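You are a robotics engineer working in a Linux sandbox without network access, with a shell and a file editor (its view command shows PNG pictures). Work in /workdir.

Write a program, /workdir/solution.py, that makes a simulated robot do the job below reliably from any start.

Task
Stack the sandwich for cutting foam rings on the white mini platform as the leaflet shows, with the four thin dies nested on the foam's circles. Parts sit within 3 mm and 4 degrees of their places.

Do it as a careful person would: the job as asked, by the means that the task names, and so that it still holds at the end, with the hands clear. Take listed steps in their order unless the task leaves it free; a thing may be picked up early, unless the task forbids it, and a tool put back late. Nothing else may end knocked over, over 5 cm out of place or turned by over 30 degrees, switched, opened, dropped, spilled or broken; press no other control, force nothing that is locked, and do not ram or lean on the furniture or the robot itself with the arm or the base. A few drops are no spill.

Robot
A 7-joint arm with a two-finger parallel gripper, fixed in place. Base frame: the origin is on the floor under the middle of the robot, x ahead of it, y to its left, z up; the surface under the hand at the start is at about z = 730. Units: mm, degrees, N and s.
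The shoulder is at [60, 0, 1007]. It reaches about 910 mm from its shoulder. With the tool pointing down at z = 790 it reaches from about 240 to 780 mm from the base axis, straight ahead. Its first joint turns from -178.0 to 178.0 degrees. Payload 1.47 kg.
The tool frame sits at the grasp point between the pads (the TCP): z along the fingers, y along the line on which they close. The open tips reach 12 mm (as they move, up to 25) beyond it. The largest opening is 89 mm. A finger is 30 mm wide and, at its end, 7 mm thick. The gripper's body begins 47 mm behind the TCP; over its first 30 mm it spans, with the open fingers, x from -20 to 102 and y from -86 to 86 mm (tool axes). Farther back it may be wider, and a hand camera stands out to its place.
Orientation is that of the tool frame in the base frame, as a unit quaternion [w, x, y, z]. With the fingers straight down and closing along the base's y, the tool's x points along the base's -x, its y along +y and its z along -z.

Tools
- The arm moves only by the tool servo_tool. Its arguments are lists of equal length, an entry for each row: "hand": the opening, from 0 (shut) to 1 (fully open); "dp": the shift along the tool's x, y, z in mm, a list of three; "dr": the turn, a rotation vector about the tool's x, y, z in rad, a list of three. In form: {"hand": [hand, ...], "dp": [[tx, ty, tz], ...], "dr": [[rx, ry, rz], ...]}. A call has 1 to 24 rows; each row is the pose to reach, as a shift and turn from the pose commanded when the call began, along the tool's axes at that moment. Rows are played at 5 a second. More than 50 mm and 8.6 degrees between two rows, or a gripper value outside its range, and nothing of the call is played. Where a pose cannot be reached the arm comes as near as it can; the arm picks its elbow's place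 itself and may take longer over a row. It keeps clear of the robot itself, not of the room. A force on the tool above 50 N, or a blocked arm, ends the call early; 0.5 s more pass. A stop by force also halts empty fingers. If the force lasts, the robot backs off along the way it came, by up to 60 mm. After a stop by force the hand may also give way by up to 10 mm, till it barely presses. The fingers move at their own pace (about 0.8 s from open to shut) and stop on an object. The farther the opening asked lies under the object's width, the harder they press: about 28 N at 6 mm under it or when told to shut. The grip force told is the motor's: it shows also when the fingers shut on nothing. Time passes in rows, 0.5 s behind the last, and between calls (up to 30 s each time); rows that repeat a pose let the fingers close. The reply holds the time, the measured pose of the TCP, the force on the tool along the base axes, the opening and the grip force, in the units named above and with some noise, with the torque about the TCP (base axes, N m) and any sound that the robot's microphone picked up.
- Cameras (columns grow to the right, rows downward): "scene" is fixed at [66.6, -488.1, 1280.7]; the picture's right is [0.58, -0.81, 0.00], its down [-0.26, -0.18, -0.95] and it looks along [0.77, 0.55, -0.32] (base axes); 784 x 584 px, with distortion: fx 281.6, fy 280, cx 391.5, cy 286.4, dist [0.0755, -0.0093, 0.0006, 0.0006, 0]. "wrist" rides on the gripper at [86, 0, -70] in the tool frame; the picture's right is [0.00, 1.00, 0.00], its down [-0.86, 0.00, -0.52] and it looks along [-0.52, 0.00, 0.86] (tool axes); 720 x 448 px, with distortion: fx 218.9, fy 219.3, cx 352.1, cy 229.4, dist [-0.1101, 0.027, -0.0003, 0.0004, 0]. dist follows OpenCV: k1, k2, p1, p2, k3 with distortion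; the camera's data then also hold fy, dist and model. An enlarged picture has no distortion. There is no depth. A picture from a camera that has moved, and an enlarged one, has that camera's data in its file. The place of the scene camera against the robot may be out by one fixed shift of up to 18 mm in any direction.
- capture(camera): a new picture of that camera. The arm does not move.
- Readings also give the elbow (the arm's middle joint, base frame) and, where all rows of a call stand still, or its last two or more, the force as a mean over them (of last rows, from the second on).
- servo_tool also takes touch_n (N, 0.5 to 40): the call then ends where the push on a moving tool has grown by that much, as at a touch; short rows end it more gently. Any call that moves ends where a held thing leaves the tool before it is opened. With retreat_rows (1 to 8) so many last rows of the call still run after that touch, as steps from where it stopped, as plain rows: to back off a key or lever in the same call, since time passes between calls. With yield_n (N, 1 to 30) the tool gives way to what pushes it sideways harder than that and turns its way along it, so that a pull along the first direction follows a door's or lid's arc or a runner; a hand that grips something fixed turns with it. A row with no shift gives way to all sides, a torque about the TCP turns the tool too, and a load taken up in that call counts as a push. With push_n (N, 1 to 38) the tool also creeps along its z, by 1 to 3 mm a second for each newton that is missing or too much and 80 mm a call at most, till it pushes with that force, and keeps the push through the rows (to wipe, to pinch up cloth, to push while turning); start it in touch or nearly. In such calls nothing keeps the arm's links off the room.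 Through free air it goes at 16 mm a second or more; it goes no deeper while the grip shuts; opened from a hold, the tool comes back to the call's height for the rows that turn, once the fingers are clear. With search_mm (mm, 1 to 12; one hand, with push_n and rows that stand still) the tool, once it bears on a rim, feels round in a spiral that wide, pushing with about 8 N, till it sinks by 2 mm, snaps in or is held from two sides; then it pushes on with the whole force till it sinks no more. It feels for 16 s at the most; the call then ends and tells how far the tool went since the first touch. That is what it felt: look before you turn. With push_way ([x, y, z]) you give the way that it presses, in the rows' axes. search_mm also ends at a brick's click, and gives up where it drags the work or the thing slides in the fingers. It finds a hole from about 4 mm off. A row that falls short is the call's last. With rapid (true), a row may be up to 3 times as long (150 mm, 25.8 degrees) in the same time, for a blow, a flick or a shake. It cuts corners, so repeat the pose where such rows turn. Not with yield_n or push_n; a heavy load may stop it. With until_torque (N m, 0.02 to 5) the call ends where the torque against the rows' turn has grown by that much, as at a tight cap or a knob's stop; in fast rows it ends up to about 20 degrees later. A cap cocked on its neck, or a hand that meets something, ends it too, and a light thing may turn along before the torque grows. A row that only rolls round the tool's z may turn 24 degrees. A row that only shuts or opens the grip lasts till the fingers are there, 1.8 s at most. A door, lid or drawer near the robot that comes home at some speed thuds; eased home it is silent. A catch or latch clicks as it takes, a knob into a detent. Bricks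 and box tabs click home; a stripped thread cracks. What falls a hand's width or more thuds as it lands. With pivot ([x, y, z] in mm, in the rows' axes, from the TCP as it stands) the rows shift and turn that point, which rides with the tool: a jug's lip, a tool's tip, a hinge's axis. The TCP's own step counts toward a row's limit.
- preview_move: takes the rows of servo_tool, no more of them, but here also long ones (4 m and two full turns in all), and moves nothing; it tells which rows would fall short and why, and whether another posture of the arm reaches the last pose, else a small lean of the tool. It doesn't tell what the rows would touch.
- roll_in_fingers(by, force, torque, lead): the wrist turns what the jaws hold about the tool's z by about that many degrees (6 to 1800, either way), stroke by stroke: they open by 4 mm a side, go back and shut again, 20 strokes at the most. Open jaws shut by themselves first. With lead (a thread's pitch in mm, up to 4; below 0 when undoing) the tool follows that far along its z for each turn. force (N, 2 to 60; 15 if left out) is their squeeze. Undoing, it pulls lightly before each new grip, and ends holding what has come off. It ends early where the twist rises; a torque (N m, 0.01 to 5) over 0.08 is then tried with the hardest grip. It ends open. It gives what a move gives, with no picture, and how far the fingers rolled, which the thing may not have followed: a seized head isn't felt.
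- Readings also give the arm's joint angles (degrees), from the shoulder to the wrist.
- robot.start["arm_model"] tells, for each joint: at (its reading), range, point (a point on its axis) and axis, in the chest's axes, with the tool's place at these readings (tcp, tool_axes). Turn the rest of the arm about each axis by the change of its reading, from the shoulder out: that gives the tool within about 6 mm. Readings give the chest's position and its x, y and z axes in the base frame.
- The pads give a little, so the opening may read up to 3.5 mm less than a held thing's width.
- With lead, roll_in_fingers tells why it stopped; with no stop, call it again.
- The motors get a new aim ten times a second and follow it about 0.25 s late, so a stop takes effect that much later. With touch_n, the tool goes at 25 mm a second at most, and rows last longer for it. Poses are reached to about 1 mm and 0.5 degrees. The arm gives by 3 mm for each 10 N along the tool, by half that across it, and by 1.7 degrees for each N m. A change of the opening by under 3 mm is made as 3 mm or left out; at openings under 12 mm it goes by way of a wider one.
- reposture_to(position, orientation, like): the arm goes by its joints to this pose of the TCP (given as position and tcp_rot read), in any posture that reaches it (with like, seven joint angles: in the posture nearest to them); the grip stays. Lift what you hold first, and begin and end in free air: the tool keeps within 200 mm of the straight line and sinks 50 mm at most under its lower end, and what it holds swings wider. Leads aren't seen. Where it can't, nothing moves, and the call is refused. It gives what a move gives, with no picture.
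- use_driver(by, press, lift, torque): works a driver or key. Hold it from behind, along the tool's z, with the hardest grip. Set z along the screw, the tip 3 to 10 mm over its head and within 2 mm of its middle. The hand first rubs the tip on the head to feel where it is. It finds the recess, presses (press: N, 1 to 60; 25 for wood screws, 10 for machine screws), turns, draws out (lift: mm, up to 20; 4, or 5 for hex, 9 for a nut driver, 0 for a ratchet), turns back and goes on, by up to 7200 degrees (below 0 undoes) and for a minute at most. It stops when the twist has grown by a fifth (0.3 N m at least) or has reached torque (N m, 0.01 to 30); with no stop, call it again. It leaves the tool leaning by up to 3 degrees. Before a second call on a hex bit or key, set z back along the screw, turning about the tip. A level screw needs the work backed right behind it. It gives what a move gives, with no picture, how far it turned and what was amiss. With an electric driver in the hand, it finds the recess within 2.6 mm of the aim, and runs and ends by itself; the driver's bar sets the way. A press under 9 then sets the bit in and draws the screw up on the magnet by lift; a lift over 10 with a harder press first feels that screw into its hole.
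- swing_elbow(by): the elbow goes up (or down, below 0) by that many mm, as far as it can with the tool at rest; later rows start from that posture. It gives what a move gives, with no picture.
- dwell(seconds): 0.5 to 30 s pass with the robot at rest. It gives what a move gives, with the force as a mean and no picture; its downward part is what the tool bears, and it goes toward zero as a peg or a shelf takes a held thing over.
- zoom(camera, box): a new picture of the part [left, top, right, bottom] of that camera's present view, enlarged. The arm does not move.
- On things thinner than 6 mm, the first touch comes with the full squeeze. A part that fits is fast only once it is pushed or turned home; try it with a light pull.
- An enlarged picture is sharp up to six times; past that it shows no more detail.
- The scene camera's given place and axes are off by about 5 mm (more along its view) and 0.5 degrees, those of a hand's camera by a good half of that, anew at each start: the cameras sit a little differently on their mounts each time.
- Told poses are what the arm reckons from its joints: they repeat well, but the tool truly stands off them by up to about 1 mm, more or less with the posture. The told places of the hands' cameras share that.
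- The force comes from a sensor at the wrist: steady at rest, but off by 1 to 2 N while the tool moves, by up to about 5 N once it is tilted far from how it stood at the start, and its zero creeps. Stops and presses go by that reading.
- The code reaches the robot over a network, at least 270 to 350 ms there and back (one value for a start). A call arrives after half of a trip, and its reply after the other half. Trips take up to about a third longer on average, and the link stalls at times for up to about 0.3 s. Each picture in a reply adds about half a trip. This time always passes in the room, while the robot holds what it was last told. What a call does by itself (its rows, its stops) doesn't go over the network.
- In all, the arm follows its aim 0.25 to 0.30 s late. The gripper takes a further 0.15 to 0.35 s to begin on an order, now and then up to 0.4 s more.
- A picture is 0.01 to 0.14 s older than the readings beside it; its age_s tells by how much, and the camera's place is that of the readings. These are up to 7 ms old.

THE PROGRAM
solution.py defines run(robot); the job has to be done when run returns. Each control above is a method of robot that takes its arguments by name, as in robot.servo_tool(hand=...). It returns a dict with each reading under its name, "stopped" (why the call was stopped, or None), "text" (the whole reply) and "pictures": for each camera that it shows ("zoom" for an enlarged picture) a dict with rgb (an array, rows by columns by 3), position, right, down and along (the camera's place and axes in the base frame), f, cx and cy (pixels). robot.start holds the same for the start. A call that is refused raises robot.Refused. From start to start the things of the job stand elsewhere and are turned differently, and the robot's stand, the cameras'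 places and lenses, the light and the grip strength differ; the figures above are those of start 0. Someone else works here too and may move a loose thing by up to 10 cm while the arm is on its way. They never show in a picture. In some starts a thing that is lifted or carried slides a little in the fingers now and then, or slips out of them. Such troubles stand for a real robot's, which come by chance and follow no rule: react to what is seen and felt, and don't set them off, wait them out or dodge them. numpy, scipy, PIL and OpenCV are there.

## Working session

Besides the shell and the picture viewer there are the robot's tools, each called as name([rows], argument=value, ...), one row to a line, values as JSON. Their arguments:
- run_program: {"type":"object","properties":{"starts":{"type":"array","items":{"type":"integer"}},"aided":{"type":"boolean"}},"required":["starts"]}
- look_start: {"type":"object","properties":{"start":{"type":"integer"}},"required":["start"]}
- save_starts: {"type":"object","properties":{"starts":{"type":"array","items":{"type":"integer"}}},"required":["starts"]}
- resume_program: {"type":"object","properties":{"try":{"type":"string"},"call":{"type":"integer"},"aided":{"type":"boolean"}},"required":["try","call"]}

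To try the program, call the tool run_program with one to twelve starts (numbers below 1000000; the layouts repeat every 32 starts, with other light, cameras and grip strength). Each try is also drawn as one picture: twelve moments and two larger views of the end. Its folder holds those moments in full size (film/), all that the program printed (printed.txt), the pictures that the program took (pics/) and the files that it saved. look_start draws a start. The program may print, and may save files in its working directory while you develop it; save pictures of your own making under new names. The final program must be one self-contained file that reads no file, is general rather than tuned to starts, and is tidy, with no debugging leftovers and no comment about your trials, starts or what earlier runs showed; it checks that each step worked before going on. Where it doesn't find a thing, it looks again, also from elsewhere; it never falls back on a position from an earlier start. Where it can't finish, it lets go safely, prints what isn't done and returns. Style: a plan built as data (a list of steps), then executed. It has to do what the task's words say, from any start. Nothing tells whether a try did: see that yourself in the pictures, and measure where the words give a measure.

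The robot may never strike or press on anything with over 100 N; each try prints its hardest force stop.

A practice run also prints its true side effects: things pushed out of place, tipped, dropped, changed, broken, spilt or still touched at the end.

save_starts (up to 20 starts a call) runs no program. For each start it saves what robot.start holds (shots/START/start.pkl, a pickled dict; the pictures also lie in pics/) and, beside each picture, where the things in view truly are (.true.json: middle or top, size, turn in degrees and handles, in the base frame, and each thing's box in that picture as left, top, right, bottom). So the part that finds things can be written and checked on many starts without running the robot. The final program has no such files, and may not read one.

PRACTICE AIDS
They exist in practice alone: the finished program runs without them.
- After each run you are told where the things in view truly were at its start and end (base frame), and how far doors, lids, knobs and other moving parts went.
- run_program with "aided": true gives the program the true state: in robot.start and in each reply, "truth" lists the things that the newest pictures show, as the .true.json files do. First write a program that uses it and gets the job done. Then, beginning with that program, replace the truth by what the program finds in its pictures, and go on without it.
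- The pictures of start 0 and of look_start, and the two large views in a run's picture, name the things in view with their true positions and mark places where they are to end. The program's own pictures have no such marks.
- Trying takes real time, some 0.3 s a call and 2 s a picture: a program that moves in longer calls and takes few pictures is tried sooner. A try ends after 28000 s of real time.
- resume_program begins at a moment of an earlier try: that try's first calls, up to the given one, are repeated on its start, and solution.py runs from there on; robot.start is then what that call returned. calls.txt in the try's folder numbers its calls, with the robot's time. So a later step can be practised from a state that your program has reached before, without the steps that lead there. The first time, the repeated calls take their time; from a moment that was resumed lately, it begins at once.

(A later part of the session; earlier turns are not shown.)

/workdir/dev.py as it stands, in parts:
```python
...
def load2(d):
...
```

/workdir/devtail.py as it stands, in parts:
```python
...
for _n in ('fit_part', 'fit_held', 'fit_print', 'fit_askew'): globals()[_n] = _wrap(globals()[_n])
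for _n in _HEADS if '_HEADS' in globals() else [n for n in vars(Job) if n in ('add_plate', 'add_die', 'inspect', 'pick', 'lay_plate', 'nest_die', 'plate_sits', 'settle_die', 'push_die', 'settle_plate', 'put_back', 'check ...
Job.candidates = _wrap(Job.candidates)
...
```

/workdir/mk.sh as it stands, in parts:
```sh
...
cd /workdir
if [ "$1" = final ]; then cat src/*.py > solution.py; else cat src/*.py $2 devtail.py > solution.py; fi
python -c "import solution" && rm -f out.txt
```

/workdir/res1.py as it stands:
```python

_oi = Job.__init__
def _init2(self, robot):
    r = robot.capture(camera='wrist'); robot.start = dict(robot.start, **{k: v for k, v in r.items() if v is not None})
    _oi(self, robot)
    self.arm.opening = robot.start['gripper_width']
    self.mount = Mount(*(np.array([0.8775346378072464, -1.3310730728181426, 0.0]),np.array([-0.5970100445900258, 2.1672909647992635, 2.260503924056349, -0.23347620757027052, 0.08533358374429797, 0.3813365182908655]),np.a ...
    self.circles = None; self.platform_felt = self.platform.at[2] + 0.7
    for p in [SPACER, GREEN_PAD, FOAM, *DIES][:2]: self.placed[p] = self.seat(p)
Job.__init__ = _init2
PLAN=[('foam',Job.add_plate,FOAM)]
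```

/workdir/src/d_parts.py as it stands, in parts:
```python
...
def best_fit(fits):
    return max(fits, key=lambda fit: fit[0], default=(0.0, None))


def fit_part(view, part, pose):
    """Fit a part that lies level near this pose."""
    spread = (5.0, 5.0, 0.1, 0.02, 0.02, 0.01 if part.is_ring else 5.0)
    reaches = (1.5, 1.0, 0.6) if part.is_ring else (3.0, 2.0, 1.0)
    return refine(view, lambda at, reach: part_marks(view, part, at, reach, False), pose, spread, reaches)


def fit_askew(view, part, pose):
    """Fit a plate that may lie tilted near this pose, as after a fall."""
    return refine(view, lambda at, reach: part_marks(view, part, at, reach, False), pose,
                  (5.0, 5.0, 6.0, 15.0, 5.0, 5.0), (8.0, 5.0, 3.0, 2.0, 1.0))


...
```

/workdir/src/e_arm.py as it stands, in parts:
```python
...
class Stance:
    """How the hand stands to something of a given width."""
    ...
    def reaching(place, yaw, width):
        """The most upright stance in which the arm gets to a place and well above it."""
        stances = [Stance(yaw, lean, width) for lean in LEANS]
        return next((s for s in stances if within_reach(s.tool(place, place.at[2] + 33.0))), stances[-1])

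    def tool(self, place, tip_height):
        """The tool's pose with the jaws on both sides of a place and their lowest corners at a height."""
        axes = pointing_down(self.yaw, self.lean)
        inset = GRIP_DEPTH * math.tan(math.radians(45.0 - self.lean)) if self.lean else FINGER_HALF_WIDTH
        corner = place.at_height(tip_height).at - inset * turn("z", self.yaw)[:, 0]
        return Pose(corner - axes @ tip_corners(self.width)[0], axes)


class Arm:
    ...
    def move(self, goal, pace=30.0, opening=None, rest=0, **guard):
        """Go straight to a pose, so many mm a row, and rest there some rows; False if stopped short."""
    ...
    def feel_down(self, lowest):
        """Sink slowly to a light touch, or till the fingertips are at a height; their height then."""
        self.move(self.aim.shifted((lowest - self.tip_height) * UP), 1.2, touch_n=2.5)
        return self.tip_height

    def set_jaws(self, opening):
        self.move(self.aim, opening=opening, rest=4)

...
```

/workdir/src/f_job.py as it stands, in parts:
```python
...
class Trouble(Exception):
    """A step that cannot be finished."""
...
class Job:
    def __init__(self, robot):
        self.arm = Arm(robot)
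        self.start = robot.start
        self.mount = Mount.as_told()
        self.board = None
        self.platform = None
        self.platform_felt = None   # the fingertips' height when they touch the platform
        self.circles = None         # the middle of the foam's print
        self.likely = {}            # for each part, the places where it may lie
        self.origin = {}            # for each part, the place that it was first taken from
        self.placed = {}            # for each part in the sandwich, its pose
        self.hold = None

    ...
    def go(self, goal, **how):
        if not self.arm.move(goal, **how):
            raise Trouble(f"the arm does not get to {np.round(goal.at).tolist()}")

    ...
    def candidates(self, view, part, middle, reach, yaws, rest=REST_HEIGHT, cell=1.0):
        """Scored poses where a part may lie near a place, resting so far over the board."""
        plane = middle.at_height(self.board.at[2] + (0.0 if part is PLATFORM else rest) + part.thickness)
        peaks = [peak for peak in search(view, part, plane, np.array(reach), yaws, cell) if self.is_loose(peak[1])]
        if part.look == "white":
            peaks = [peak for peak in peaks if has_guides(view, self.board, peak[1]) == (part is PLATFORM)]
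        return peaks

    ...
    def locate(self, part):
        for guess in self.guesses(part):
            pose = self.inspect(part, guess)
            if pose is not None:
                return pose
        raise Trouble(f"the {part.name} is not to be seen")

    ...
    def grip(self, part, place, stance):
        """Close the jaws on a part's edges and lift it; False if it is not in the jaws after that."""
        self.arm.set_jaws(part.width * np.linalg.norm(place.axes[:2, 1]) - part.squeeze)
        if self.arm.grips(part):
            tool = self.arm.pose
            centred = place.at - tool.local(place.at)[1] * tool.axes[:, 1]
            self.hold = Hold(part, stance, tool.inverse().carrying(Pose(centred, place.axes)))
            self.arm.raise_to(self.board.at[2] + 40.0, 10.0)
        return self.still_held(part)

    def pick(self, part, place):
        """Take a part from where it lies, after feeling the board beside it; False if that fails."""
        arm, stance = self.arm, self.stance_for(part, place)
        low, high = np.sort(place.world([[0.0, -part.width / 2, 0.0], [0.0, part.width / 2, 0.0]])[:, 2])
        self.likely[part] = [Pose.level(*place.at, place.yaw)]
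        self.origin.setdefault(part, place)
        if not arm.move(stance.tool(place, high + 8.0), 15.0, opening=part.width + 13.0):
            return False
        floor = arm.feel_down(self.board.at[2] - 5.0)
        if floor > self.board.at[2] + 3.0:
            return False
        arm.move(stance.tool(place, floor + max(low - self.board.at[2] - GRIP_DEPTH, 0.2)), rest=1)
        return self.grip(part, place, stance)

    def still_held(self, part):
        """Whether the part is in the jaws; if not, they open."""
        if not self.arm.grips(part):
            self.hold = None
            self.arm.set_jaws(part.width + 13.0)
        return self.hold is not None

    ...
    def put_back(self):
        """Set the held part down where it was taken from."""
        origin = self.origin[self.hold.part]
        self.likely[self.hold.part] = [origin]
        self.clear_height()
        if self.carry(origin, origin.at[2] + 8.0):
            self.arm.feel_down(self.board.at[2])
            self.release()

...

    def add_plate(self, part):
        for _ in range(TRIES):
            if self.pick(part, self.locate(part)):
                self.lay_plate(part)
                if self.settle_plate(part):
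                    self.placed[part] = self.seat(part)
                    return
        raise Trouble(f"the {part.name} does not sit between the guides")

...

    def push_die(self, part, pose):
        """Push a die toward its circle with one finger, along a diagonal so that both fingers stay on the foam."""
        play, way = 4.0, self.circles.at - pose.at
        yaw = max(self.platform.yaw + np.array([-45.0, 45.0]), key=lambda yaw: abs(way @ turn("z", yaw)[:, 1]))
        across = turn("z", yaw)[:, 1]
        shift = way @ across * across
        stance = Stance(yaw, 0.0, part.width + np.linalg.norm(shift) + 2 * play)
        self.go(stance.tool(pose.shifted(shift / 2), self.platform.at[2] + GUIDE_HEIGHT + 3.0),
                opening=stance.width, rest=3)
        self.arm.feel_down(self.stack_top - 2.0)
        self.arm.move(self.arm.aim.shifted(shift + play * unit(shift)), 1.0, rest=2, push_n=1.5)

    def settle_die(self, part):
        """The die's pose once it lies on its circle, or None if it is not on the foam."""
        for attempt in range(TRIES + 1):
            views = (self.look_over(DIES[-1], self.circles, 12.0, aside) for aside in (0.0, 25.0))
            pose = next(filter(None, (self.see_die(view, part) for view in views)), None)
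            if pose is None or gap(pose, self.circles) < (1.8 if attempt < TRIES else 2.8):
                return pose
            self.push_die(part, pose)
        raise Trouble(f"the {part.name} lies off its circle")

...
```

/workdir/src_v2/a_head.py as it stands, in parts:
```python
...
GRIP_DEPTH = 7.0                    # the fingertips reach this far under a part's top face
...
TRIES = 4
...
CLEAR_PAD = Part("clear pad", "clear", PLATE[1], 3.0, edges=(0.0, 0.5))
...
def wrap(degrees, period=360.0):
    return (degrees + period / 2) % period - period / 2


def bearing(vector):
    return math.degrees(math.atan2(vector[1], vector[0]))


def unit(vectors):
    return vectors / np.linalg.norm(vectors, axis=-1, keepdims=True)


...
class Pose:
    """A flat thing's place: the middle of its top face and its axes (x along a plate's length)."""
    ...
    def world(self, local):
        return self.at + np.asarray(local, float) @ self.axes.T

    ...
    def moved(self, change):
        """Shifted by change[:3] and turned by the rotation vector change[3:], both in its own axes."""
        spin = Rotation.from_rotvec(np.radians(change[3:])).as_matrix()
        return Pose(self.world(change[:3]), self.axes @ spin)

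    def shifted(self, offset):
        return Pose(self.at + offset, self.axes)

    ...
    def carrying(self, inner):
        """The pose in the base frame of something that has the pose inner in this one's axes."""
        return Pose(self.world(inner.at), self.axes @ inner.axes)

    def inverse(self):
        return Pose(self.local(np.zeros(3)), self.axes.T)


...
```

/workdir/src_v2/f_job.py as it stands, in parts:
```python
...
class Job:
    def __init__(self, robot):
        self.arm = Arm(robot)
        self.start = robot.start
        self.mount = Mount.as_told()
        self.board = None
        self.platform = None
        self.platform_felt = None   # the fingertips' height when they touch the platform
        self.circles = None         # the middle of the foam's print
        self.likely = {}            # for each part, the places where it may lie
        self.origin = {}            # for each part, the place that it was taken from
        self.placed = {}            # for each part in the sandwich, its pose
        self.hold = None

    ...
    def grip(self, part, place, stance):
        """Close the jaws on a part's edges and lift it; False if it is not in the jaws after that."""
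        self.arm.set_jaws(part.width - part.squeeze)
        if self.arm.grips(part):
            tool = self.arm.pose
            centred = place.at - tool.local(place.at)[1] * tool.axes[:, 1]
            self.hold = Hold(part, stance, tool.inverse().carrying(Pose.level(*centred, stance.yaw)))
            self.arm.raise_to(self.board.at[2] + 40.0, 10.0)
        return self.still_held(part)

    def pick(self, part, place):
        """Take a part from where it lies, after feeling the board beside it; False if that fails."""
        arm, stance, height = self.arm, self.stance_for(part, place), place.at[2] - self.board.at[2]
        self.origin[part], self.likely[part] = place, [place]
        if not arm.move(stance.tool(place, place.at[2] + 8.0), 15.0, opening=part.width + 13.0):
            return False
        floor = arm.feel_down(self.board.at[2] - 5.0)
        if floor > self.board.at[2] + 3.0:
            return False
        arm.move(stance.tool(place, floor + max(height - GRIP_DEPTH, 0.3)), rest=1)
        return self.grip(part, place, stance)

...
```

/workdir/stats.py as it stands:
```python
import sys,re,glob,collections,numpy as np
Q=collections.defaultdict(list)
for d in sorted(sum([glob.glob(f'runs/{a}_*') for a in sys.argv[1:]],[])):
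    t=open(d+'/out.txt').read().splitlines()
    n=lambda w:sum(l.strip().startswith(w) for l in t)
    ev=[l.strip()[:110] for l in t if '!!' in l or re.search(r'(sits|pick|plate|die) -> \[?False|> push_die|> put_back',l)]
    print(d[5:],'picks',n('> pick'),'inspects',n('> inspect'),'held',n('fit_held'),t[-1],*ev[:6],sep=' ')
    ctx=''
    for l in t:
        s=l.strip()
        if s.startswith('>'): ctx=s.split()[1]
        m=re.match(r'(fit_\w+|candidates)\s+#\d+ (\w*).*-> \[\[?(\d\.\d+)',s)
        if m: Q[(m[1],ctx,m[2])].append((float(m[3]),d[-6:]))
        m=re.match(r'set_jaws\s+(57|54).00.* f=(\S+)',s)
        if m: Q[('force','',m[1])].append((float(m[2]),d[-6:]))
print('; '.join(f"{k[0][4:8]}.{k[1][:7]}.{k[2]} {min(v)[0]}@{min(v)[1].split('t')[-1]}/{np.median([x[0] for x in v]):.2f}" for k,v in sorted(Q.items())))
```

```bash
cd /workdir; python - <<'E'
def sub(f,a,b):
    s=open(f).read(); assert s.count(a)==1,(f,a,s.count(a)); open(f,'w').write(s.replace(a,b))
f='src/f_job.py'
sub(f,"self.arm.set_jaws(part.width * np.linalg.norm(place.axes[:2, 1]) - part.squeeze)","self.arm.set_jaws(part.width - part.squeeze)")
sub(f,"tool.inverse().carrying(Pose(centred, place.axes))","tool.inverse().carrying(Pose.level(*centred, stance.yaw))")
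sub(f,'''        low, high = np.sort(place.world([[0.0, -part.width / 2, 0.0], [0.0, part.width / 2, 0.0]])[:, 2])
        self.likely[part] = [Pose.level(*place.at, place.yaw)]
        self.origin.setdefault(part, place)
        if not arm.move(stance.tool(place, high + 8.0), 15.0, opening=part.width + 13.0):
''','''        self.origin[part], self.likely[part] = place, [place]
        if not arm.move(stance.tool(place, place.at[2] + 8.0), 15.0, opening=part.width + 13.0):
''')
sub(f,"floor + max(low - self.board.at[2] - GRIP_DEPTH, 0.2)","floor + max(place.at[2] - self.board.at[2] - GRIP_DEPTH, 0.2)")
sub(f,"        self.likely[self.hold.part] = [origin]\n","")
sub(f,"that it was first taken from","that it was taken from")
s=open(f).read()
a=s.index('    def push_die(self'); b=s.index('    def settle_die')
s=s[:a]+'''    def push_die(self, part, pose):
        """Push a die toward its circle, along a diagonal so that both fingers stay on the foam."""
        way = self.circles.at - pose.at
        diagonals = unit(np.array([[1.0, 1.0, 0.0], [1.0, -1.0, 0.0]])) @ self.platform.axes.T
        diagonal = diagonals[np.argmax(np.abs(diagonals @ way))]
        self.push(part, pose, way @ diagonal * diagonal, self.stack_top)

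'''+s[b:]
open(f,'w').write(s)
sub(f,'''    def still_held(self, part):''','''    def push(self, part, place, shift, floor):
        """Shift a part across its width with one fingertip, which slides on a floor of the given height."""
        play = 4.0
        yaw = self.board.yaw + wrap(bearing(shift) + 90.0 - self.board.yaw, 180.0)
        stance = Stance.reaching(place, yaw, part.width + np.linalg.norm(shift) + 2 * play)
        self.go(stance.tool(place.shifted(shift / 2), self.board.at[2] + 30.0), opening=stance.width, rest=3)
        if self.arm.feel_down(floor - 3.0) < floor + 3.0:
            self.arm.move(self.arm.aim.shifted(shift + play * unit(shift)), 1.0, rest=2, push_n=1.5, touch_n=10.0)

    def still_held(self, part):''')
sub(f,'''    def add_plate(self, part):
        for _ in range(TRIES):
            if self.pick(part, self.locate(part)):
''','''    def locate_level(self, part):
        """A loose plate's pose. One that leans on something is first pushed up onto it."""
        for _ in range(TRIES):
            pose = self.locate(part)
            slope = pose.axes[2, 1]
            level = Pose.level(*pose.at, pose.yaw)
            if abs(slope) < 0.1:
                return level
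            shift = math.copysign(14.0, slope) * level.axes[:, 1]
            self.push(part, level, shift, self.board.at[2])
            self.likely[part] = [level.shifted(shift)]
        raise Trouble(f"the {part.name} lies askew")

    def add_plate(self, part):
        for _ in range(TRIES):
            if self.pick(part, self.locate_level(part)):
''')
sub('devtail.py',"'push_die'","'push'")
E
sed -i 's/> push_die/> push/' stats.py; ./mk.sh dev res1.py
cat > t13.py <<'E'
from dev import *
import re
from multiprocessing import Pool
def f(d):
    L,V,B,P=load2(d); t=open(d+'/out.txt').read(); out=[]
    j=Job.__new__(Job); j.board=B; j.platform=P
    for n,x,y in re.findall(r'fit_part #(\d+) clear <(\S+) (\S+) z75[89]',t)[:1]:
        v=V(int(n)); g=P.moved(np.array([float(x),float(y),0,0,0,0]))
        peaks=[p for r in (9.,0.) for p in j.candidates(v,CLEAR_PAD,g,(16.,16.),np.arange(-12.,13,3),r)[:1]]
        rough=[p for s,p in peaks if s>0.4]
        a=best_fit(fit_part(v,CLEAR_PAD,p) for p in rough); b=best_fit(fit_askew(v,CLEAR_PAD,p) for p in rough)
        out.append(f'{d[-2:]}:{a[0]:.2f}/{b[0]:.2f}/{b[1].axes[2,1]:.2f}')
    return ' '.join(out)
print(' '.join(Pool(6).map(f,sorted(glob.glob('runs/015*')+glob.glob('runs/020*')+glob.glob('runs/022*')))))
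E
python t13.py
```

```text
52:0.54/0.61/0.02 53:0.63/0.70/0.02 54:0.62/0.65/0.00 55:0.55/0.70/0.02 56:0.55/0.62/0.04 57:0.56/0.73/0.01 58:0.53/0.60/0.02 59:0.56/0.56/0.08   62:0.57/0.72/0.00 63:0.59/0.73/0.01 64:0.62/0.72/-0.00 65:0.59/0.67/0.09 66:0.65/0.68/0.02  68:0.55/0.63/0.03 69:0.57/0.72/0.01 70:0.54/0.51/-0.06 71:0.51/0.60/0.02 72:0.59/0.59/0.02 73:0.58/0.66/0.01 74:0.49/0.59/0.02 75:0.48/0.60/-0.04 76:0.59/0.73/0.01 77:0.70/0.72/-0.00 78:0.59/0.62/0.07 79:0.49/0.68/0.01 80:0.53/0.68/-0.00 81:0.58/0.61/-0.01 82:0.55/0.59/0.02  84:0.48/0.59/0.05  86:0.59/0.67/0.01 87:0.65/0.67/0.10
```

resume_program(try="019_start1", call=152, aided=true)

```text
start 1: the program ran to its end; ended at 370 s after 38 calls; force stops 0; side effects: none; picture: runs/025_start1/film.png
truly, at the start (base frame, mm): black card spacer middle [542.0, -220.0, 756.0], turned -90.0 degrees; green mini pad middle [542.0, 130.0, 757.0], turned -90.0 degrees; marked foam strip middle [542.0, -320.0, 757.0], turned -90.0 degrees; tiny copper circle die middle [580.0, -410.0, 757.0], turned -90.0 degrees; small copper circle die middle [505.0, 220.0, 757.0], turned -90.0 degrees; medium copper circle die middle [505.0, -410.0, 757.0], turned -90.0 degrees; large copper circle die middle [580.0, 220.0, 757.0], turned -90.0 degrees; clear mini pad middle [542.0, 30.0, 757.0], turned -90.0 degrees; white mini platform middle [542.0, -95.0, 752.0], turned -90.0 degrees; thin die board middle [570.0, -95.0, 750.0], turned -90.0 degrees
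truly, at the end (base frame, mm): green mini pad middle [542.0, -95.0, 759.0], turned -90.0 degrees; marked foam strip middle [542.0, -95.0, 762.0], turned -90.0 degrees; tiny copper circle die middle [580.0, -410.0, 757.0], turned -90.0 degrees; small copper circle die middle [505.0, 220.0, 757.0], turned -90.0 degrees; medium copper circle die middle [505.0, -410.0, 757.0], turned -90.0 degrees; large copper circle die middle [580.0, 220.0, 757.0], turned -90.0 degrees; clear mini pad middle [542.0, 30.0, 757.0], turned -90.0 degrees; white mini platform middle [542.0, -95.0, 752.0], turned -90.0 degrees; thin die board middle [570.0, -95.0, 750.0], turned -90.0 degrees; die sandwich leaflet middle [841.0, -199.0, 863.0], turned -93.0 degrees
The sandwich is stacked.
```

```bash
cd /workdir; grep -v -E "candidates|fit_part|fit_askew" runs/025_start1/out.txt | cut -c1-170 | head -30
```

```text
> add_plate  foam
  > inspect  foam <-60.1 -64.5 z748.7 y-5.0 t0.0>
  > inspect  foam <1.4 -94.5 z757.7 y0.0 t0.0>
  inspect -> <-1.8 -95.6 z756.5 y-1.7 t13.9>
  > push  foam <-1.8 -95.6 z756.5 y-1.7 t0.0>  746.70
    feel_down  743.70 -> 747.37
  > inspect  foam <-2.2 -109.6 z756.5 y-1.7 t0.0>
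  inspect -> <-2.3 -106.7 z758.0 y-1.4 t0.0>
  > pick  foam <-2.3 -106.7 z758.0 y-1.4 t0.0>
    feel_down  741.70 -> 747.09
    set_jaws  54.00 -> None w=58.1 f=9.0 tip=751.0 t=339.4
  pick -> True
  > lay_plate  foam
    fit_held #20 foam <-2.6 -106.2 z793.5 y-1.3 t0.0> -> [1.00 <-2.8 -106.8 z793.7 y-1.5 t0.2>] TRUE<-1.4 -106.8 z794.0 y-0.9 t0.0>t0
    fit_held #23 foam <-0.1 0.2 z779.0 y0.1 t0.5> -> [1.00 <0.4 0.7 z779.0 y-0.0 t0.2>] TRUE<0.5 1.2 z779.0 y0.1 t0.0>t0
    fit_held #25 foam <0.5 0.7 z779.2 y-0.0 t0.2> -> [1.00 <0.4 0.7 z779.1 y-0.0 t0.3>] TRUE<0.5 1.2 z779.0 y0.1 t0.0>t0
    fit_held #27 foam <0.3 -0.6 z779.1 y-0.1 t0.3> -> [1.00 <0.2 -0.8 z778.9 y-0.0 t0.3>] TRUE<0.5 -0.8 z779.0 y0.1 t0.0>t0
    fit_held #29 foam <-0.3 -0.3 z779.0 y0.1 t0.3> -> [1.00 <-0.2 -0.2 z779.1 y-0.0 t0.3>] TRUE<0.5 0.2 z779.0 y0.1 t0.0>t0
    feel_down  759.70 -> 760.15
    set_jaws  68.00 -> None w=67.9 f=0.1 tip=762.5 t=356.6
  > settle_plate  foam
    > plate_sits  foam
      feel_down  756.70 -> 762.98
    plate_sits -> True
  settle_plate -> True
clock 369.4
```

```bash
cd /workdir && cat mk.sh && wc -l src/*.py && cat src/a_head.py src/b_view.py
```

```text
#!/bin/bash
cd /workdir
if [ "$1" = final ]; then cat src/*.py > solution.py; else cat src/*.py $2 devtail.py > solution.py; fi
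python -c "import solution" && rm -f out.txt
  156 src/a_head.py
  164 src/b_view.py
   74 src/c_board.py
  181 src/d_parts.py
  119 src/e_arm.py
  452 src/f_job.py
 1146 total
"""Stack the die-cutting sandwich on the white mini platform, in the leaflet's order.

All lengths are in mm, angles in degrees and forces in N; places are in the base frame.
"""
import math
from dataclasses import dataclass

import cv2
import numpy as np
from scipy.optimize import least_squares
from scipy.spatial.transform import Rotation

# The things of the job.
TABLE_Z = 730.0
BOARD = (240.0, 740.0, 17.0)        # depth, length, thickness of the gridded board
GRID_PITCH = 25.0
MAT_COLOUR = np.array([130.0, 148.0, 148.0])    # pictures are balanced to give the board's mat this hue
PLATE = (124.0, 58.0)               # length and width of the platform and of every plate
RING_WALL = 3.0
REST_HEIGHT = 9.0                   # risers and pedestals hold the parts this far over the board
GUIDE_HEIGHT = 13.0                 # the corner guides' tops over the platform
UP = np.array([0.0, 0.0, 1.0])
LEVEL = np.array([1.0, 1.0, 0.0])

# The robot.
SHOULDER = np.array([60.0, 0.0, 1007.0])
FULL_OPENING = 88.9
FINGER_HALF_WIDTH = 15.2
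GRIP_DEPTH = 7.0                    # the fingertips reach this far under a part's top face
LEANS = (0.0, 10.0, 14.0, 18.0, 22.0, 26.0, 30.0)
OVERVIEW = (-48.0, 0.0, 213.0, 0.0, 15.0)       # the hand over the board: x, y, height, yaw and lean
TRIES = 4


@dataclass(frozen=True)
class Part:
    name: str
    look: str                       # black, green, white, clear or copper
    width: float
    thickness: float
    squeeze: float = 2.0            # how far under its width the jaws are asked to close
    edges: tuple = (1.0, 0.0)       # the share of its wall above the outline, facing the camera and facing away

    @property
    def is_ring(self):
        return self.look == "copper"

    @property
    def is_faint(self):
        """Its edges show well against the mat only."""
        return self.look in ("black", "clear")


PLATFORM = Part("white platform", "white", PLATE[1], 10.0, edges=(0.0, 0.0))
SPACER = Part("black card spacer", "black", PLATE[1], 1.0, squeeze=1.3)
GREEN_PAD = Part("green pad", "green", PLATE[1], 3.0)
FOAM = Part("foam strip", "white", PLATE[1], 2.0, squeeze=4.0)
DIES = [Part(f"{size} die", "copper", width, 1.0)
        for size, width in (("tiny", 19.0), ("small", 30.0), ("medium", 41.0), ("large", 52.0))]
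CLEAR_PAD = Part("clear pad", "clear", PLATE[1], 3.0, edges=(0.0, 0.5))


# ---------------------------------------------------------------- geometry

def turn(axis, degrees):
    return Rotation.from_euler(axis, degrees, degrees=True).as_matrix()


def wrap(degrees, period=360.0):
    return (degrees + period / 2) % period - period / 2


def bearing(vector):
    return math.degrees(math.atan2(vector[1], vector[0]))


def unit(vectors):
    return vectors / np.linalg.norm(vectors, axis=-1, keepdims=True)


@dataclass(frozen=True)
class Pose:
    """A flat thing's place: the middle of its top face and its axes (x along a plate's length)."""
    at: np.ndarray
    axes: np.ndarray

    @staticmethod
    def level(x, y, z, yaw):
        return Pose(np.array([x, y, z], float), turn("z", yaw))

    @property
    def yaw(self):
        return bearing(self.axes[:, 0])

    def world(self, local):
        return self.at + np.asarray(local, float) @ self.axes.T

    def local(self, world):
        return (np.asarray(world, float) - self.at) @ self.axes

    def moved(self, change):
        """Shifted by change[:3] and turned by the rotation vector change[3:], both in its own axes."""
        spin = Rotation.from_rotvec(np.radians(change[3:])).as_matrix()
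        return Pose(self.world(change[:3]), self.axes @ spin)

    def shifted(self, offset):
        return Pose(self.at + offset, self.axes)

    def at_height(self, z):
        return self.shifted((z - self.at[2]) * UP)

    def carrying(self, inner):
        """The pose in the base frame of something that has the pose inner in this one's axes."""
        return Pose(self.world(inner.at), self.axes @ inner.axes)

    def inverse(self):
        return Pose(self.local(np.zeros(3)), self.axes.T)


def gap(first, second):
    """The level distance between two poses."""
    return float(np.linalg.norm((first.at - second.at)[:2]))


def rectangle(length, width, spacing, margin):
    """Points on a rectangle's sides, short of its corners, and their outward normals."""
    points, normals = [], []
    for axis, half, span in ((0, length / 2, width / 2), (1, width / 2, length / 2)):
        for sign in (-1.0, 1.0):
            for s in np.linspace(margin - span, span - margin, int(2 * (span - margin) / spacing) + 1):
                normal = sign * np.eye(3)[axis]
                points.append(half * normal + s * np.eye(3)[1 - axis])
                normals.append(normal)
    return np.array(points), np.array(normals)


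def circle(radius, count):
    """Points on a circle and their outward normals."""
    angles = (np.arange(count) + 0.5) * 2 * np.pi / count
    normals = np.stack([np.cos(angles), np.sin(angles), np.zeros(count)], axis=1)
    return radius * normals, normals


def grid_lines(spacing):
    """Points on the board's printed lines, between their crossings, and the normals to the lines."""
    points, normals = [], []
    counts = [int((size / 2 - 15) // GRID_PITCH) for size in BOARD[:2]]
    for axis in (0, 1):
        span = counts[1 - axis] * GRID_PITCH
        for line in range(-counts[axis], counts[axis] + 1):
            for s in np.arange(spacing / 2 - span, span, spacing):
                points.append(line * GRID_PITCH * np.eye(3)[axis] + s * np.eye(3)[1 - axis])
                normals.append(np.eye(3)[axis])
    return np.array(points), np.array(normals)


# ---------------------------------------------------------------- pictures

def told_camera(picture):
    axes = np.array([picture["right"], picture["down"], picture["along"]], float).T
    return Pose(np.array(picture["position"], float), axes)


@dataclass(frozen=True)
class Mount:
    """How the true camera differs from the told one."""
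    shift: np.ndarray               # fixed in the base frame
    change: np.ndarray              # shift and turn in the camera's own axes
    gains: tuple = (1.0, 1.0, 1.0)  # these undo its colour cast

    @staticmethod
    def as_told():
        return Mount(np.zeros(3), np.zeros(6))

    def camera(self, picture):
        told = told_camera(picture)
        return Pose(told.at + self.shift, told.axes).moved(self.change)


class View:
    """A picture with its camera."""

    def __init__(self, picture, mount):
        self.picture = picture
        self.rgb = picture["rgb"] * np.array(mount.gains, np.float32)
        self.camera = mount.camera(picture)

    def pixels(self, points):
        p = self.picture
        seen = self.camera.local(points)
        depth = np.maximum(seen[..., 2], 1e-3)
        x, y = seen[..., 0] / depth, seen[..., 1] / depth
        outside = x * x + y * y > 6.0
        if p.get("dist") is not None:
            k1, k2, p1, p2, k3 = p["dist"]
            r2 = np.minimum(x * x + y * y, 6.0)
            gain = 1 + r2 * (k1 + r2 * (k2 + r2 * k3))
            x, y = (x * gain + 2 * p1 * x * y + p2 * (r2 + 2 * x * x),
                    y * gain + 2 * p2 * x * y + p1 * (r2 + 2 * y * y))
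        found = np.stack([p["cx"] + p["f"] * x, p["cy"] + p.get("fy", p["f"]) * y], axis=-1)
        found[outside] = -1000.0
        return found

    def colours(self, points, blur=0.0):
        """The colours at a two-dimensional array of points; NaN outside the picture."""
        where = self.pixels(points).astype(np.float32)
        rgb = cv2.GaussianBlur(self.rgb, (0, 0), blur) if blur > 0.4 else self.rgb
        return cv2.remap(rgb, where[..., 0], where[..., 1], cv2.INTER_LINEAR,
                         borderMode=cv2.BORDER_CONSTANT, borderValue=(np.nan,) * 3)

    def pixel_size(self, point):
        return float(np.linalg.norm(point - self.camera.at) / self.picture["f"])

    def plan_view(self, pose, half_x, half_y, cell):
        """The picture laid out on a pose's plane: rows run along its x, columns along its y."""
        nx, ny = round(half_x / cell), round(half_y / cell)
        x, y = np.mgrid[-nx:nx + 1, -ny:ny + 1] * cell
        points = pose.world(np.stack([x, y, np.zeros_like(x)], axis=-1))
        return self.colours(points, min(0.4 * cell / self.pixel_size(pose.at), 2.0))


def brightness(rgb):
    return np.log(rgb.mean(axis=-1) + 8.0)


def warmth(rgb):
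    """Red against blue: high on copper and wood, low on the board's mat, lowest on the teal guides."""
    return np.log((rgb[..., 0] + 8.0) / (rgb[..., 2] + 8.0))


def greenness(rgb):
    return np.log((rgb[..., 1] + 8.0) / (rgb[..., 0] + 8.0))


def green_light(rgb):
    """Bright or green: glare takes the green pad's hue away, but not its light."""
    return np.log(rgb[..., 1] + 8.0) + np.minimum(greenness(rgb), 0.3)


def whiteness(rgb):
    return np.log(rgb.min(axis=-1) + 8.0)


def blackness(rgb):
    """Dark and without the mat's green, so that the card stands out from its own shadow."""
    return -np.clip(greenness(rgb), 0.02, 0.2) - 0.12 * np.log(rgb.mean(axis=-1) + 60.0)


def tint(rgb):
    """The clear pad's faint blue, weighed so that shadows leave it unchanged."""
    return -warmth(rgb) - 0.09 * brightness(rgb)


def rolled(values, by, axis):
    """values[i + by] along an axis; NaN beyond the ends."""
    result = np.roll(values, -by, axis)
    ends = [slice(None)] * values.ndim
    ends[axis] = slice(-by, None) if by > 0 else slice(None, -by)
    result[tuple(ends)] = np.nan
    return result


def drop(values, span, axis):
    """How much the values fall across each place."""
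    return rolled(values, -span, axis) - rolled(values, span, axis)


def step_down(profiles, depth):
    """How much each row's mean over some samples falls across each place."""
    return np.mean([drop(profiles, span, 1) for span in range(1, depth + 1)], axis=0)


def ridge(values, span, axis):
    """How far each value stands over its neighbours on both sides."""
    return values - np.maximum(rolled(values, -span, axis), rolled(values, span, axis))


@dataclass(frozen=True)
class Marks:
    """Model points matched in a picture: each must lie in a plane through the camera."""
    points: np.ndarray              # in the thing's own axes
    planes: np.ndarray              # plane normals in camera axes, scaled to give pixels
    found: np.ndarray               # which of the model's points were matched

    def misses(self, camera, pose):
        return np.sum(camera.local(pose.world(self.points)) * self.planes, axis=1)


def match(view, pose, points, normals, response, reach, least, smear=0.0):
    """Look along each normal, within reach, for the place where response(colours) peaks."""
    tangents = np.cross(UP, normals)
    centres, across, along = pose.world(points), normals @ pose.axes.T, tangents @ pose.axes.T
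    sight = centres - view.camera.at
    pixel = np.linalg.norm(sight, axis=1) / view.picture["f"]
    facing = np.abs(np.sum(unit(np.cross(sight, along)) * across, axis=1))
    pace = 0.5 * pixel / np.maximum(facing, 0.3)
    count = int(min(reach / pace.min(), 150)) + 16
    offsets = pace[:, None] * np.arange(-count, count + 1)
    line = centres[:, None] + offsets[..., None] * across[:, None]
    colours = np.mean([view.colours(line + s * along[:, None]) for s in np.linspace(-smear, smear, 5)], axis=0)
    strength = np.nan_to_num(response(cv2.GaussianBlur(colours, (5, 1), 1.0)), nan=-1.0)
    within = np.abs(offsets) <= np.maximum(reach, 2 * pace)[:, None]
    best = np.clip(np.argmax(np.where(within, strength, -1.0), axis=1), 1, 2 * count - 1)
    rows = np.arange(len(points))
    before, peak, after = (strength[rows, best + k] for k in (-1, 0, 1))
    found = (peak > least) & (peak >= before) & (peak >= after) & (np.minimum(before, after) > -1.0)
    nudge = 0.5 * (after - before) / np.maximum(2 * peak - before - after, 1e-9)
    hits = centres + (offsets[rows, best] + np.clip(nudge, -1, 1) * pace)[:, None] * across
    planes = unit(np.cross(hits - view.camera.at, along)) @ view.camera.axes / pixel[:, None]
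    return Marks(points[found], planes[found], found)


def solve(misses, start, spread, scale):
    """Robust least squares over misses(values); spread is how far each value may stray from zero."""
    def residuals(values):
        raw = misses(values) / scale
        return np.concatenate([np.sign(raw) * np.sqrt(np.log1p(raw * raw)), values / spread])
    return least_squares(residuals, start, x_scale=np.minimum(spread, 1.0), max_nfev=25).x
```

```bash
cd /workdir && cat src/c_board.py src/d_parts.py
```

```text
# ---------------------------------------------------------------- the board and the camera's mount

def side_scores(falls, half_x, half_y):
    """Mean outward fall along each of a rectangle's four sides, for every place of its middle."""
    scores = []
    for axis, half, span in ((0, half_x, half_y), (1, half_y, half_x)):
        length = 2 * round(0.9 * span) + 1
        mean = cv2.blur(np.nan_to_num(falls[axis]), (length, 1) if axis == 0 else (1, length))
        scores += [np.nan_to_num(sign * rolled(mean, sign * round(half), axis)) for sign in (-1, 1)]
    return np.array(scores)


def find_board(view):
    """The board's rough pose, its x pointing away from the robot, or None."""
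    cell, half = 6.0, 1100.0
    best_score, best = 0.0, None
    for yaw in np.arange(0.0, 180.0, 2.0):
        plane = Pose.level(350.0, 0.0, TABLE_Z + BOARD[2], yaw)
        rgb = view.plan_view(plane, half, half, cell)
        cool = np.where(rgb.mean(axis=-1) > 45.0, -warmth(rgb), np.nan)
        falls = [np.tanh(drop(cool, 2, axis) / 0.25) for axis in (0, 1)]
        sides = side_scores(falls, BOARD[0] / 2 / cell, BOARD[1] / 2 / cell)
        score = (sides[0] + sides[1] + 0.5 * (sides[2] + sides[3]) + np.minimum(sides[0], sides[1])) / 4
        place = np.unravel_index(np.argmax(score), score.shape)
        if score[place] > best_score:
            at = plane.world([*(np.array(place) - score.shape[0] // 2) * cell, 0.0])
            best_score = score[place]
            best = Pose.level(*at, yaw if plane.axes[:, 0] @ at > 0 else yaw - 180.0)
    return best if best_score > 0.45 else None


def board_marks(view, board, reach, with_grid):
    outline = rectangle(BOARD[0], BOARD[1], 12.0, 10.0)
    if not with_grid:
        return match(view, board, *outline, lambda rgb: -drop(warmth(rgb), 4, 1), reach, 0.12, 3.0)

    def printed_line(rgb):
        light = brightness(rgb)
        plain = np.abs(drop(light, 6, 1)) + np.abs(drop(warmth(rgb), 6, 1)) < 0.08
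        return np.where(plain, light - 0.5 * (rolled(light, -4, 1) + rolled(light, 4, 1)), 0.0)
    return match(view, board, *grid_lines(GRID_PITCH / 2), printed_line, reach, 0.015, 3.0)


def told_shift(pictures, tool_places):
    """The fixed level shift that makes the told camera places ride rigidly on the tool."""
    cameras = [told_camera(picture) for picture in pictures]
    terms = np.vstack([np.hstack([np.eye(3)[:, :2], camera.axes]) for camera in cameras])
    gaps = np.concatenate([place - camera.at for camera, place in zip(cameras, tool_places)])
    return np.append(np.linalg.lstsq(terms, gaps, rcond=None)[0][:2], 0.0)


def calibrate(pictures, shift, board):
    """The mount and the board's pose that agree best with pictures from several tool poses, or None."""
    spread = np.array([6.0, 6.0, 8.0, 0.4, 0.4, 0.4, 50.0, 50.0, 3.0, 10.0])
    values = np.zeros(10)

    def unpack(v):
        return Mount(shift, v[:6]), board.moved(np.array([v[6], v[7], v[8], 0.0, 0.0, v[9]]))

    def misses(v):
        mount, pose = unpack(v)
        return np.concatenate([m.misses(mount.camera(picture), pose) for picture, m in zip(pictures, marks)])

    for reach, with_grid, scale in ((30.0, False, 4.0), (10.0, False, 2.0), (5.0, True, 1.0), (2.0, True, 0.6)):
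        mount, pose = unpack(values)
        marks = [board_marks(View(picture, mount), pose, reach, with_grid) for picture in pictures]
        values = solve(misses, values, spread, scale)
    if np.sum(np.abs(misses(values)) < 1.0) < 100 * len(pictures):
        return None
    mount, pose = unpack(values)
    gains = MAT_COLOUR / np.nanmedian(View(pictures[0], mount).plan_view(pose, 110.0, 300.0, 5.0), axis=(0, 1))
    return Mount(shift, mount.change, tuple(gains / gains.mean())), pose


# ---------------------------------------------------------------- finding the parts

# For each look: the quantity that is higher on the part than around it, and by about how much.
CUES = {"black": (blackness, 0.06), "green": (green_light, 0.15), "white": (whiteness, 0.15),
        "copper": (warmth, 0.2), "clear": (tint, 0.02)}


def veil_falls(values, rgb, axis):
    """Steps in the tint that the clear pad could make; it only veils what lies behind it."""
    warm = np.nan_to_num(warmth(rgb)) - warmth(MAT_COLOUR)
    behind = np.maximum(np.maximum(rolled(warm, -2, axis), rolled(warm, 2, axis)) - 0.06, 0.0)
    too_strong = np.abs(drop(values, 2, axis)) > 0.07 + 0.6 * behind
    fall = np.mean([drop(values, span, axis) for span in (1, 2, 3)], axis=0) / (0.012 + 0.2 * behind)
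    return np.where(cv2.dilate(too_strong.astype(np.uint8), np.ones((7, 7))), 0.0, fall)


def plate_scores(view, part, plane, half_x, half_y, cell):
    """How well each of a plate's four sides shows, for every place of its middle on the plane."""
    cue, contrast = CUES[part.look]
    rgb = view.plan_view(plane, half_x, half_y, cell)
    values = np.where(np.isnan(rgb[..., 0]), np.nan, cv2.medianBlur(np.nan_to_num(cue(rgb)), 5))
    falls = [veil_falls(values, rgb, axis) if part.look == "clear" else drop(values, 2, axis) / contrast
             for axis in (0, 1)]
    return side_scores(np.tanh(falls), PLATE[0] / 2 / cell, PLATE[1] / 2 / cell)


def ring_scores(view, part, plane, half_x, half_y, cell):
    """How well each quarter of a ring shows, for every place of its middle on the plane."""
    cue, contrast = CUES[part.look]
    values = cue(view.plan_view(plane, half_x, half_y, cell))

    def seen_from(offset):
        move = np.array([[1.0, 0.0, -offset[1] / cell], [0.0, 1.0, -offset[0] / cell]])
        return cv2.warpAffine(values, move, values.shape[::-1], borderValue=np.nan)
    quarters = np.zeros((4,) + values.shape, np.float32)
    for k, (point, normal) in enumerate(zip(*circle((part.width - RING_WALL) / 2, 24))):
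        sides = np.maximum(seen_from(point - RING_WALL * normal), seen_from(point + RING_WALL * normal))
        quarters[k // 6] += np.nan_to_num(np.tanh((seen_from(point) - sides) / contrast)) / 6
    return quarters


def has_colour(view, part, pose):
    """Whether the middle of a plate has the part's colour, set against the things around it."""
    if part.look in ("clear", "copper"):
        return True
    inside = view.plan_view(pose, 50.0, 22.0, 4.0)
    around = view.plan_view(pose, 70.0, 50.0, 4.0)[:, [0, 1, 2, -3, -2, -1]]
    if np.isnan(inside).all() or np.isnan(around).all():
        return False
    lighter = np.nanmedian(brightness(inside)) - np.nanmedian(brightness(around))
    green = np.nanpercentile(greenness(inside), 85) > greenness(MAT_COLOUR) + 0.02
    if part.look == "black":
        return lighter < -0.25 and not green
    return lighter > -0.2 and green == (part.look == "green")


def search(view, part, plane, reach, yaws=(0.0,), cell=1.0):
    """Scores and poses of the likeliest places of a part on a plane, within reach along its x and y."""
    scores_of = ring_scores if part.is_ring else plate_scores
    rim = np.array([part.width] * 2 if part.is_ring else PLATE) / 2 + 8.0
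    peaks = []
    for yaw in (0.0,) if part.is_ring else yaws:
        turned = plane.moved(np.array([0.0, 0.0, 0.0, 0.0, 0.0, yaw]))
        sides = scores_of(view, part, turned, *(np.abs(turn("z", yaw)[:2, :2]) @ reach + rim), cell)
        score = 0.7 * sides.mean(axis=0) + 0.3 * sides.min(axis=0)
        for _ in range(5):
            place = np.array(np.unravel_index(np.argmax(score), score.shape))
            at = turned.world([*(place - np.array(score.shape) // 2) * cell, 0.0])
            if score.max() > 0.1 and np.all(np.abs(plane.local(at)[:2]) <= np.add(reach, 2.0)):
                peaks.append((float(score.max()), Pose(at, turned.axes)))
            cv2.circle(score, (int(place[1]), int(place[0])), round(10.0 / cell), -1.0, -1)
    return [peak for peak in best_apart(peaks, 10.0) if has_colour(view, part, peak[1])]


def best_apart(peaks, distance):
    """Scored poses, best first, without those that lie near a better one."""
    kept = []
    for score, pose in sorted(peaks, key=lambda peak: -peak[0]):
        if all(gap(pose, other) > distance for _, other in kept):
            kept.append((score, pose))
    return kept


def outline(part, margin=0.0):
    """Points on a part's top edge, or so far outside it, in its own axes."""
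    if part.is_ring:
        return circle(part.width / 2 + margin, 16)[0]
    return rectangle(PLATE[0] + 2 * margin, PLATE[1] + 2 * margin, 20.0, 0.0)[0]


def part_marks(view, part, pose, reach, held):
    """The part's edges as this camera sees them, matched in the picture."""
    if part.is_ring:
        blur = 0.09
        outer, inner = circle(part.width / 2 - blur, 72), circle(part.width / 2 - RING_WALL + blur, 72)
        points, normals = np.vstack([outer[0], inner[0]]), np.vstack([outer[1], -inner[1]])
    else:
        points, normals = rectangle(*PLATE, 2.5, 6.0)
    if held:
        behind_finger = (np.abs(points[:, 1]) > part.width / 2 - 1.5) & (np.abs(points[:, 0] + 10.0) < 35.0)
        points, normals = points[~behind_finger], normals[~behind_finger]
    facing = np.sum((pose.local(view.camera.at) - points) * normals, axis=1) > 0
    points = points - np.outer(np.where(facing, *part.edges), UP) * part.thickness
    cue, contrast = CUES[part.look]
    depth = 10 if part.is_faint else 3
    return match(view, pose, points, normals, lambda rgb: step_down(cue(rgb), depth),
                 reach, 0.5 * contrast, 0.2 if part.is_ring else 2.0)


def print_marks(view, pose, dies, reach):
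    """The foam's cross and its circles for these dies, matched in the picture."""
    arm = np.array([-3.5, -2.5, -1.5, 1.5, 2.5, 3.5])
    shapes = [(np.outer(arm, np.eye(3)[k]), np.tile(np.eye(3)[1 - k], (len(arm), 1))) for k in (0, 1)]
    shapes += [circle(die.width / 2, 72) for die in dies]

    def printed_line(rgb):
        light, warm = brightness(rgb), warmth(rgb)
        plain = (np.abs(drop(light, 7, 1)) < 0.15) & (np.abs(drop(warm, 7, 1)) < 0.1) & (ridge(warm, 7, 1) < 0.15)
        return np.where(plain, 0.5 * (rolled(light, -5, 1) + rolled(light, 5, 1)) - light, 0.0)
    return match(view, pose, *(np.vstack(half) for half in zip(*shapes)), printed_line, reach, 0.04, 0.2)


def refine(view, marks_of, pose, spread, reaches):
    """The share of the edges that agree, and the pose that fits those matched by marks_of(pose, reach)."""
    spread, change = np.array(spread, float), np.zeros(6)
    pixel = view.pixel_size(pose.at)

    def misses(values):
        return marks.misses(view.camera, pose.moved(values))

    for reach in reaches:
        marks = marks_of(pose.moved(change), reach)
        change = solve(misses, change, spread, max(0.6, 0.2 * reach / pixel))
    agreeing = np.abs(misses(change)) < max(1.0, 0.7 * reaches[-1] / pixel)
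    return float(agreeing.sum() / len(marks.found)), pose.moved(change)


def best_fit(fits):
    return max(fits, key=lambda fit: fit[0], default=(0.0, None))


def fit_part(view, part, pose):
    """Fit a part that lies level near this pose."""
    spread = (5.0, 5.0, 0.1, 0.02, 0.02, 0.01 if part.is_ring else 5.0)
    reaches = (1.5, 1.0, 0.6) if part.is_ring else (3.0, 2.0, 1.0)
    return refine(view, lambda at, reach: part_marks(view, part, at, reach, False), pose, spread, reaches)


def fit_askew(view, part, pose):
    """Fit a plate that may lie tilted near this pose, as after a fall."""
    return refine(view, lambda at, reach: part_marks(view, part, at, reach, False), pose,
                  (5.0, 5.0, 6.0, 15.0, 5.0, 5.0), (8.0, 5.0, 3.0, 2.0, 1.0))


def fit_held(view, part, pose):
    """Fit a part in the jaws: it may have slid along them, or tipped, since it had this pose."""
    spread = (3.0, 1.0, 2.0, 1.0, 2.0, 0.01) if part.is_ring else (3.0, 1.0, 0.4, 0.2, 0.6, 0.5)
    reaches = (2.0, 1.2, 0.6) if part.is_ring else (3.0, 2.0, 1.0)
    if part.is_ring:
        starts = [pose.shifted(slide * pose.axes[:, 0]) for slide in (0.0, -2.5, 2.5, -5.0, 5.0)]
    else:
        starts = [pose] + [peak[1] for peak in search(view, part, pose, np.array([35.0, 1.0]))[:3]]
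    fits = [refine(view, lambda at, reach: part_marks(view, part, at, reach, True), start, spread, reaches)
            for start in starts]
    return max(fits, key=lambda fit: fit[0] - 0.01 * min(np.linalg.norm(fit[1].at - pose.at), 8.0))


def fit_print(view, pose, dies):
    """Fit the middle of the foam's print, from its cross and its circles for these dies."""
    return refine(view, lambda at, reach: print_marks(view, at, dies, reach), pose,
                  (2.0, 2.0, 0.5, 0.05, 0.05, 0.05), (2.4, 1.0, 0.5))


def has_guides(view, board, pose):
    """Whether teal guides stand at a plate's corners."""
    corners = [[x * (PLATE[0] / 2 + 1.0), y * (PLATE[1] / 2 + 1.0), GUIDE_HEIGHT] for x in (-1, 1) for y in (-1, 1)]
    patches = [warmth(view.plan_view(Pose(pose.world(corner), pose.axes), 9.0, 9.0, 1.0)) for corner in corners]
    mat = np.nanmedian(warmth(view.plan_view(board, 100.0, 300.0, 10.0)))
    return sum(np.mean(patch < mat - 0.3) > 0.1 for patch in patches) >= 3
```

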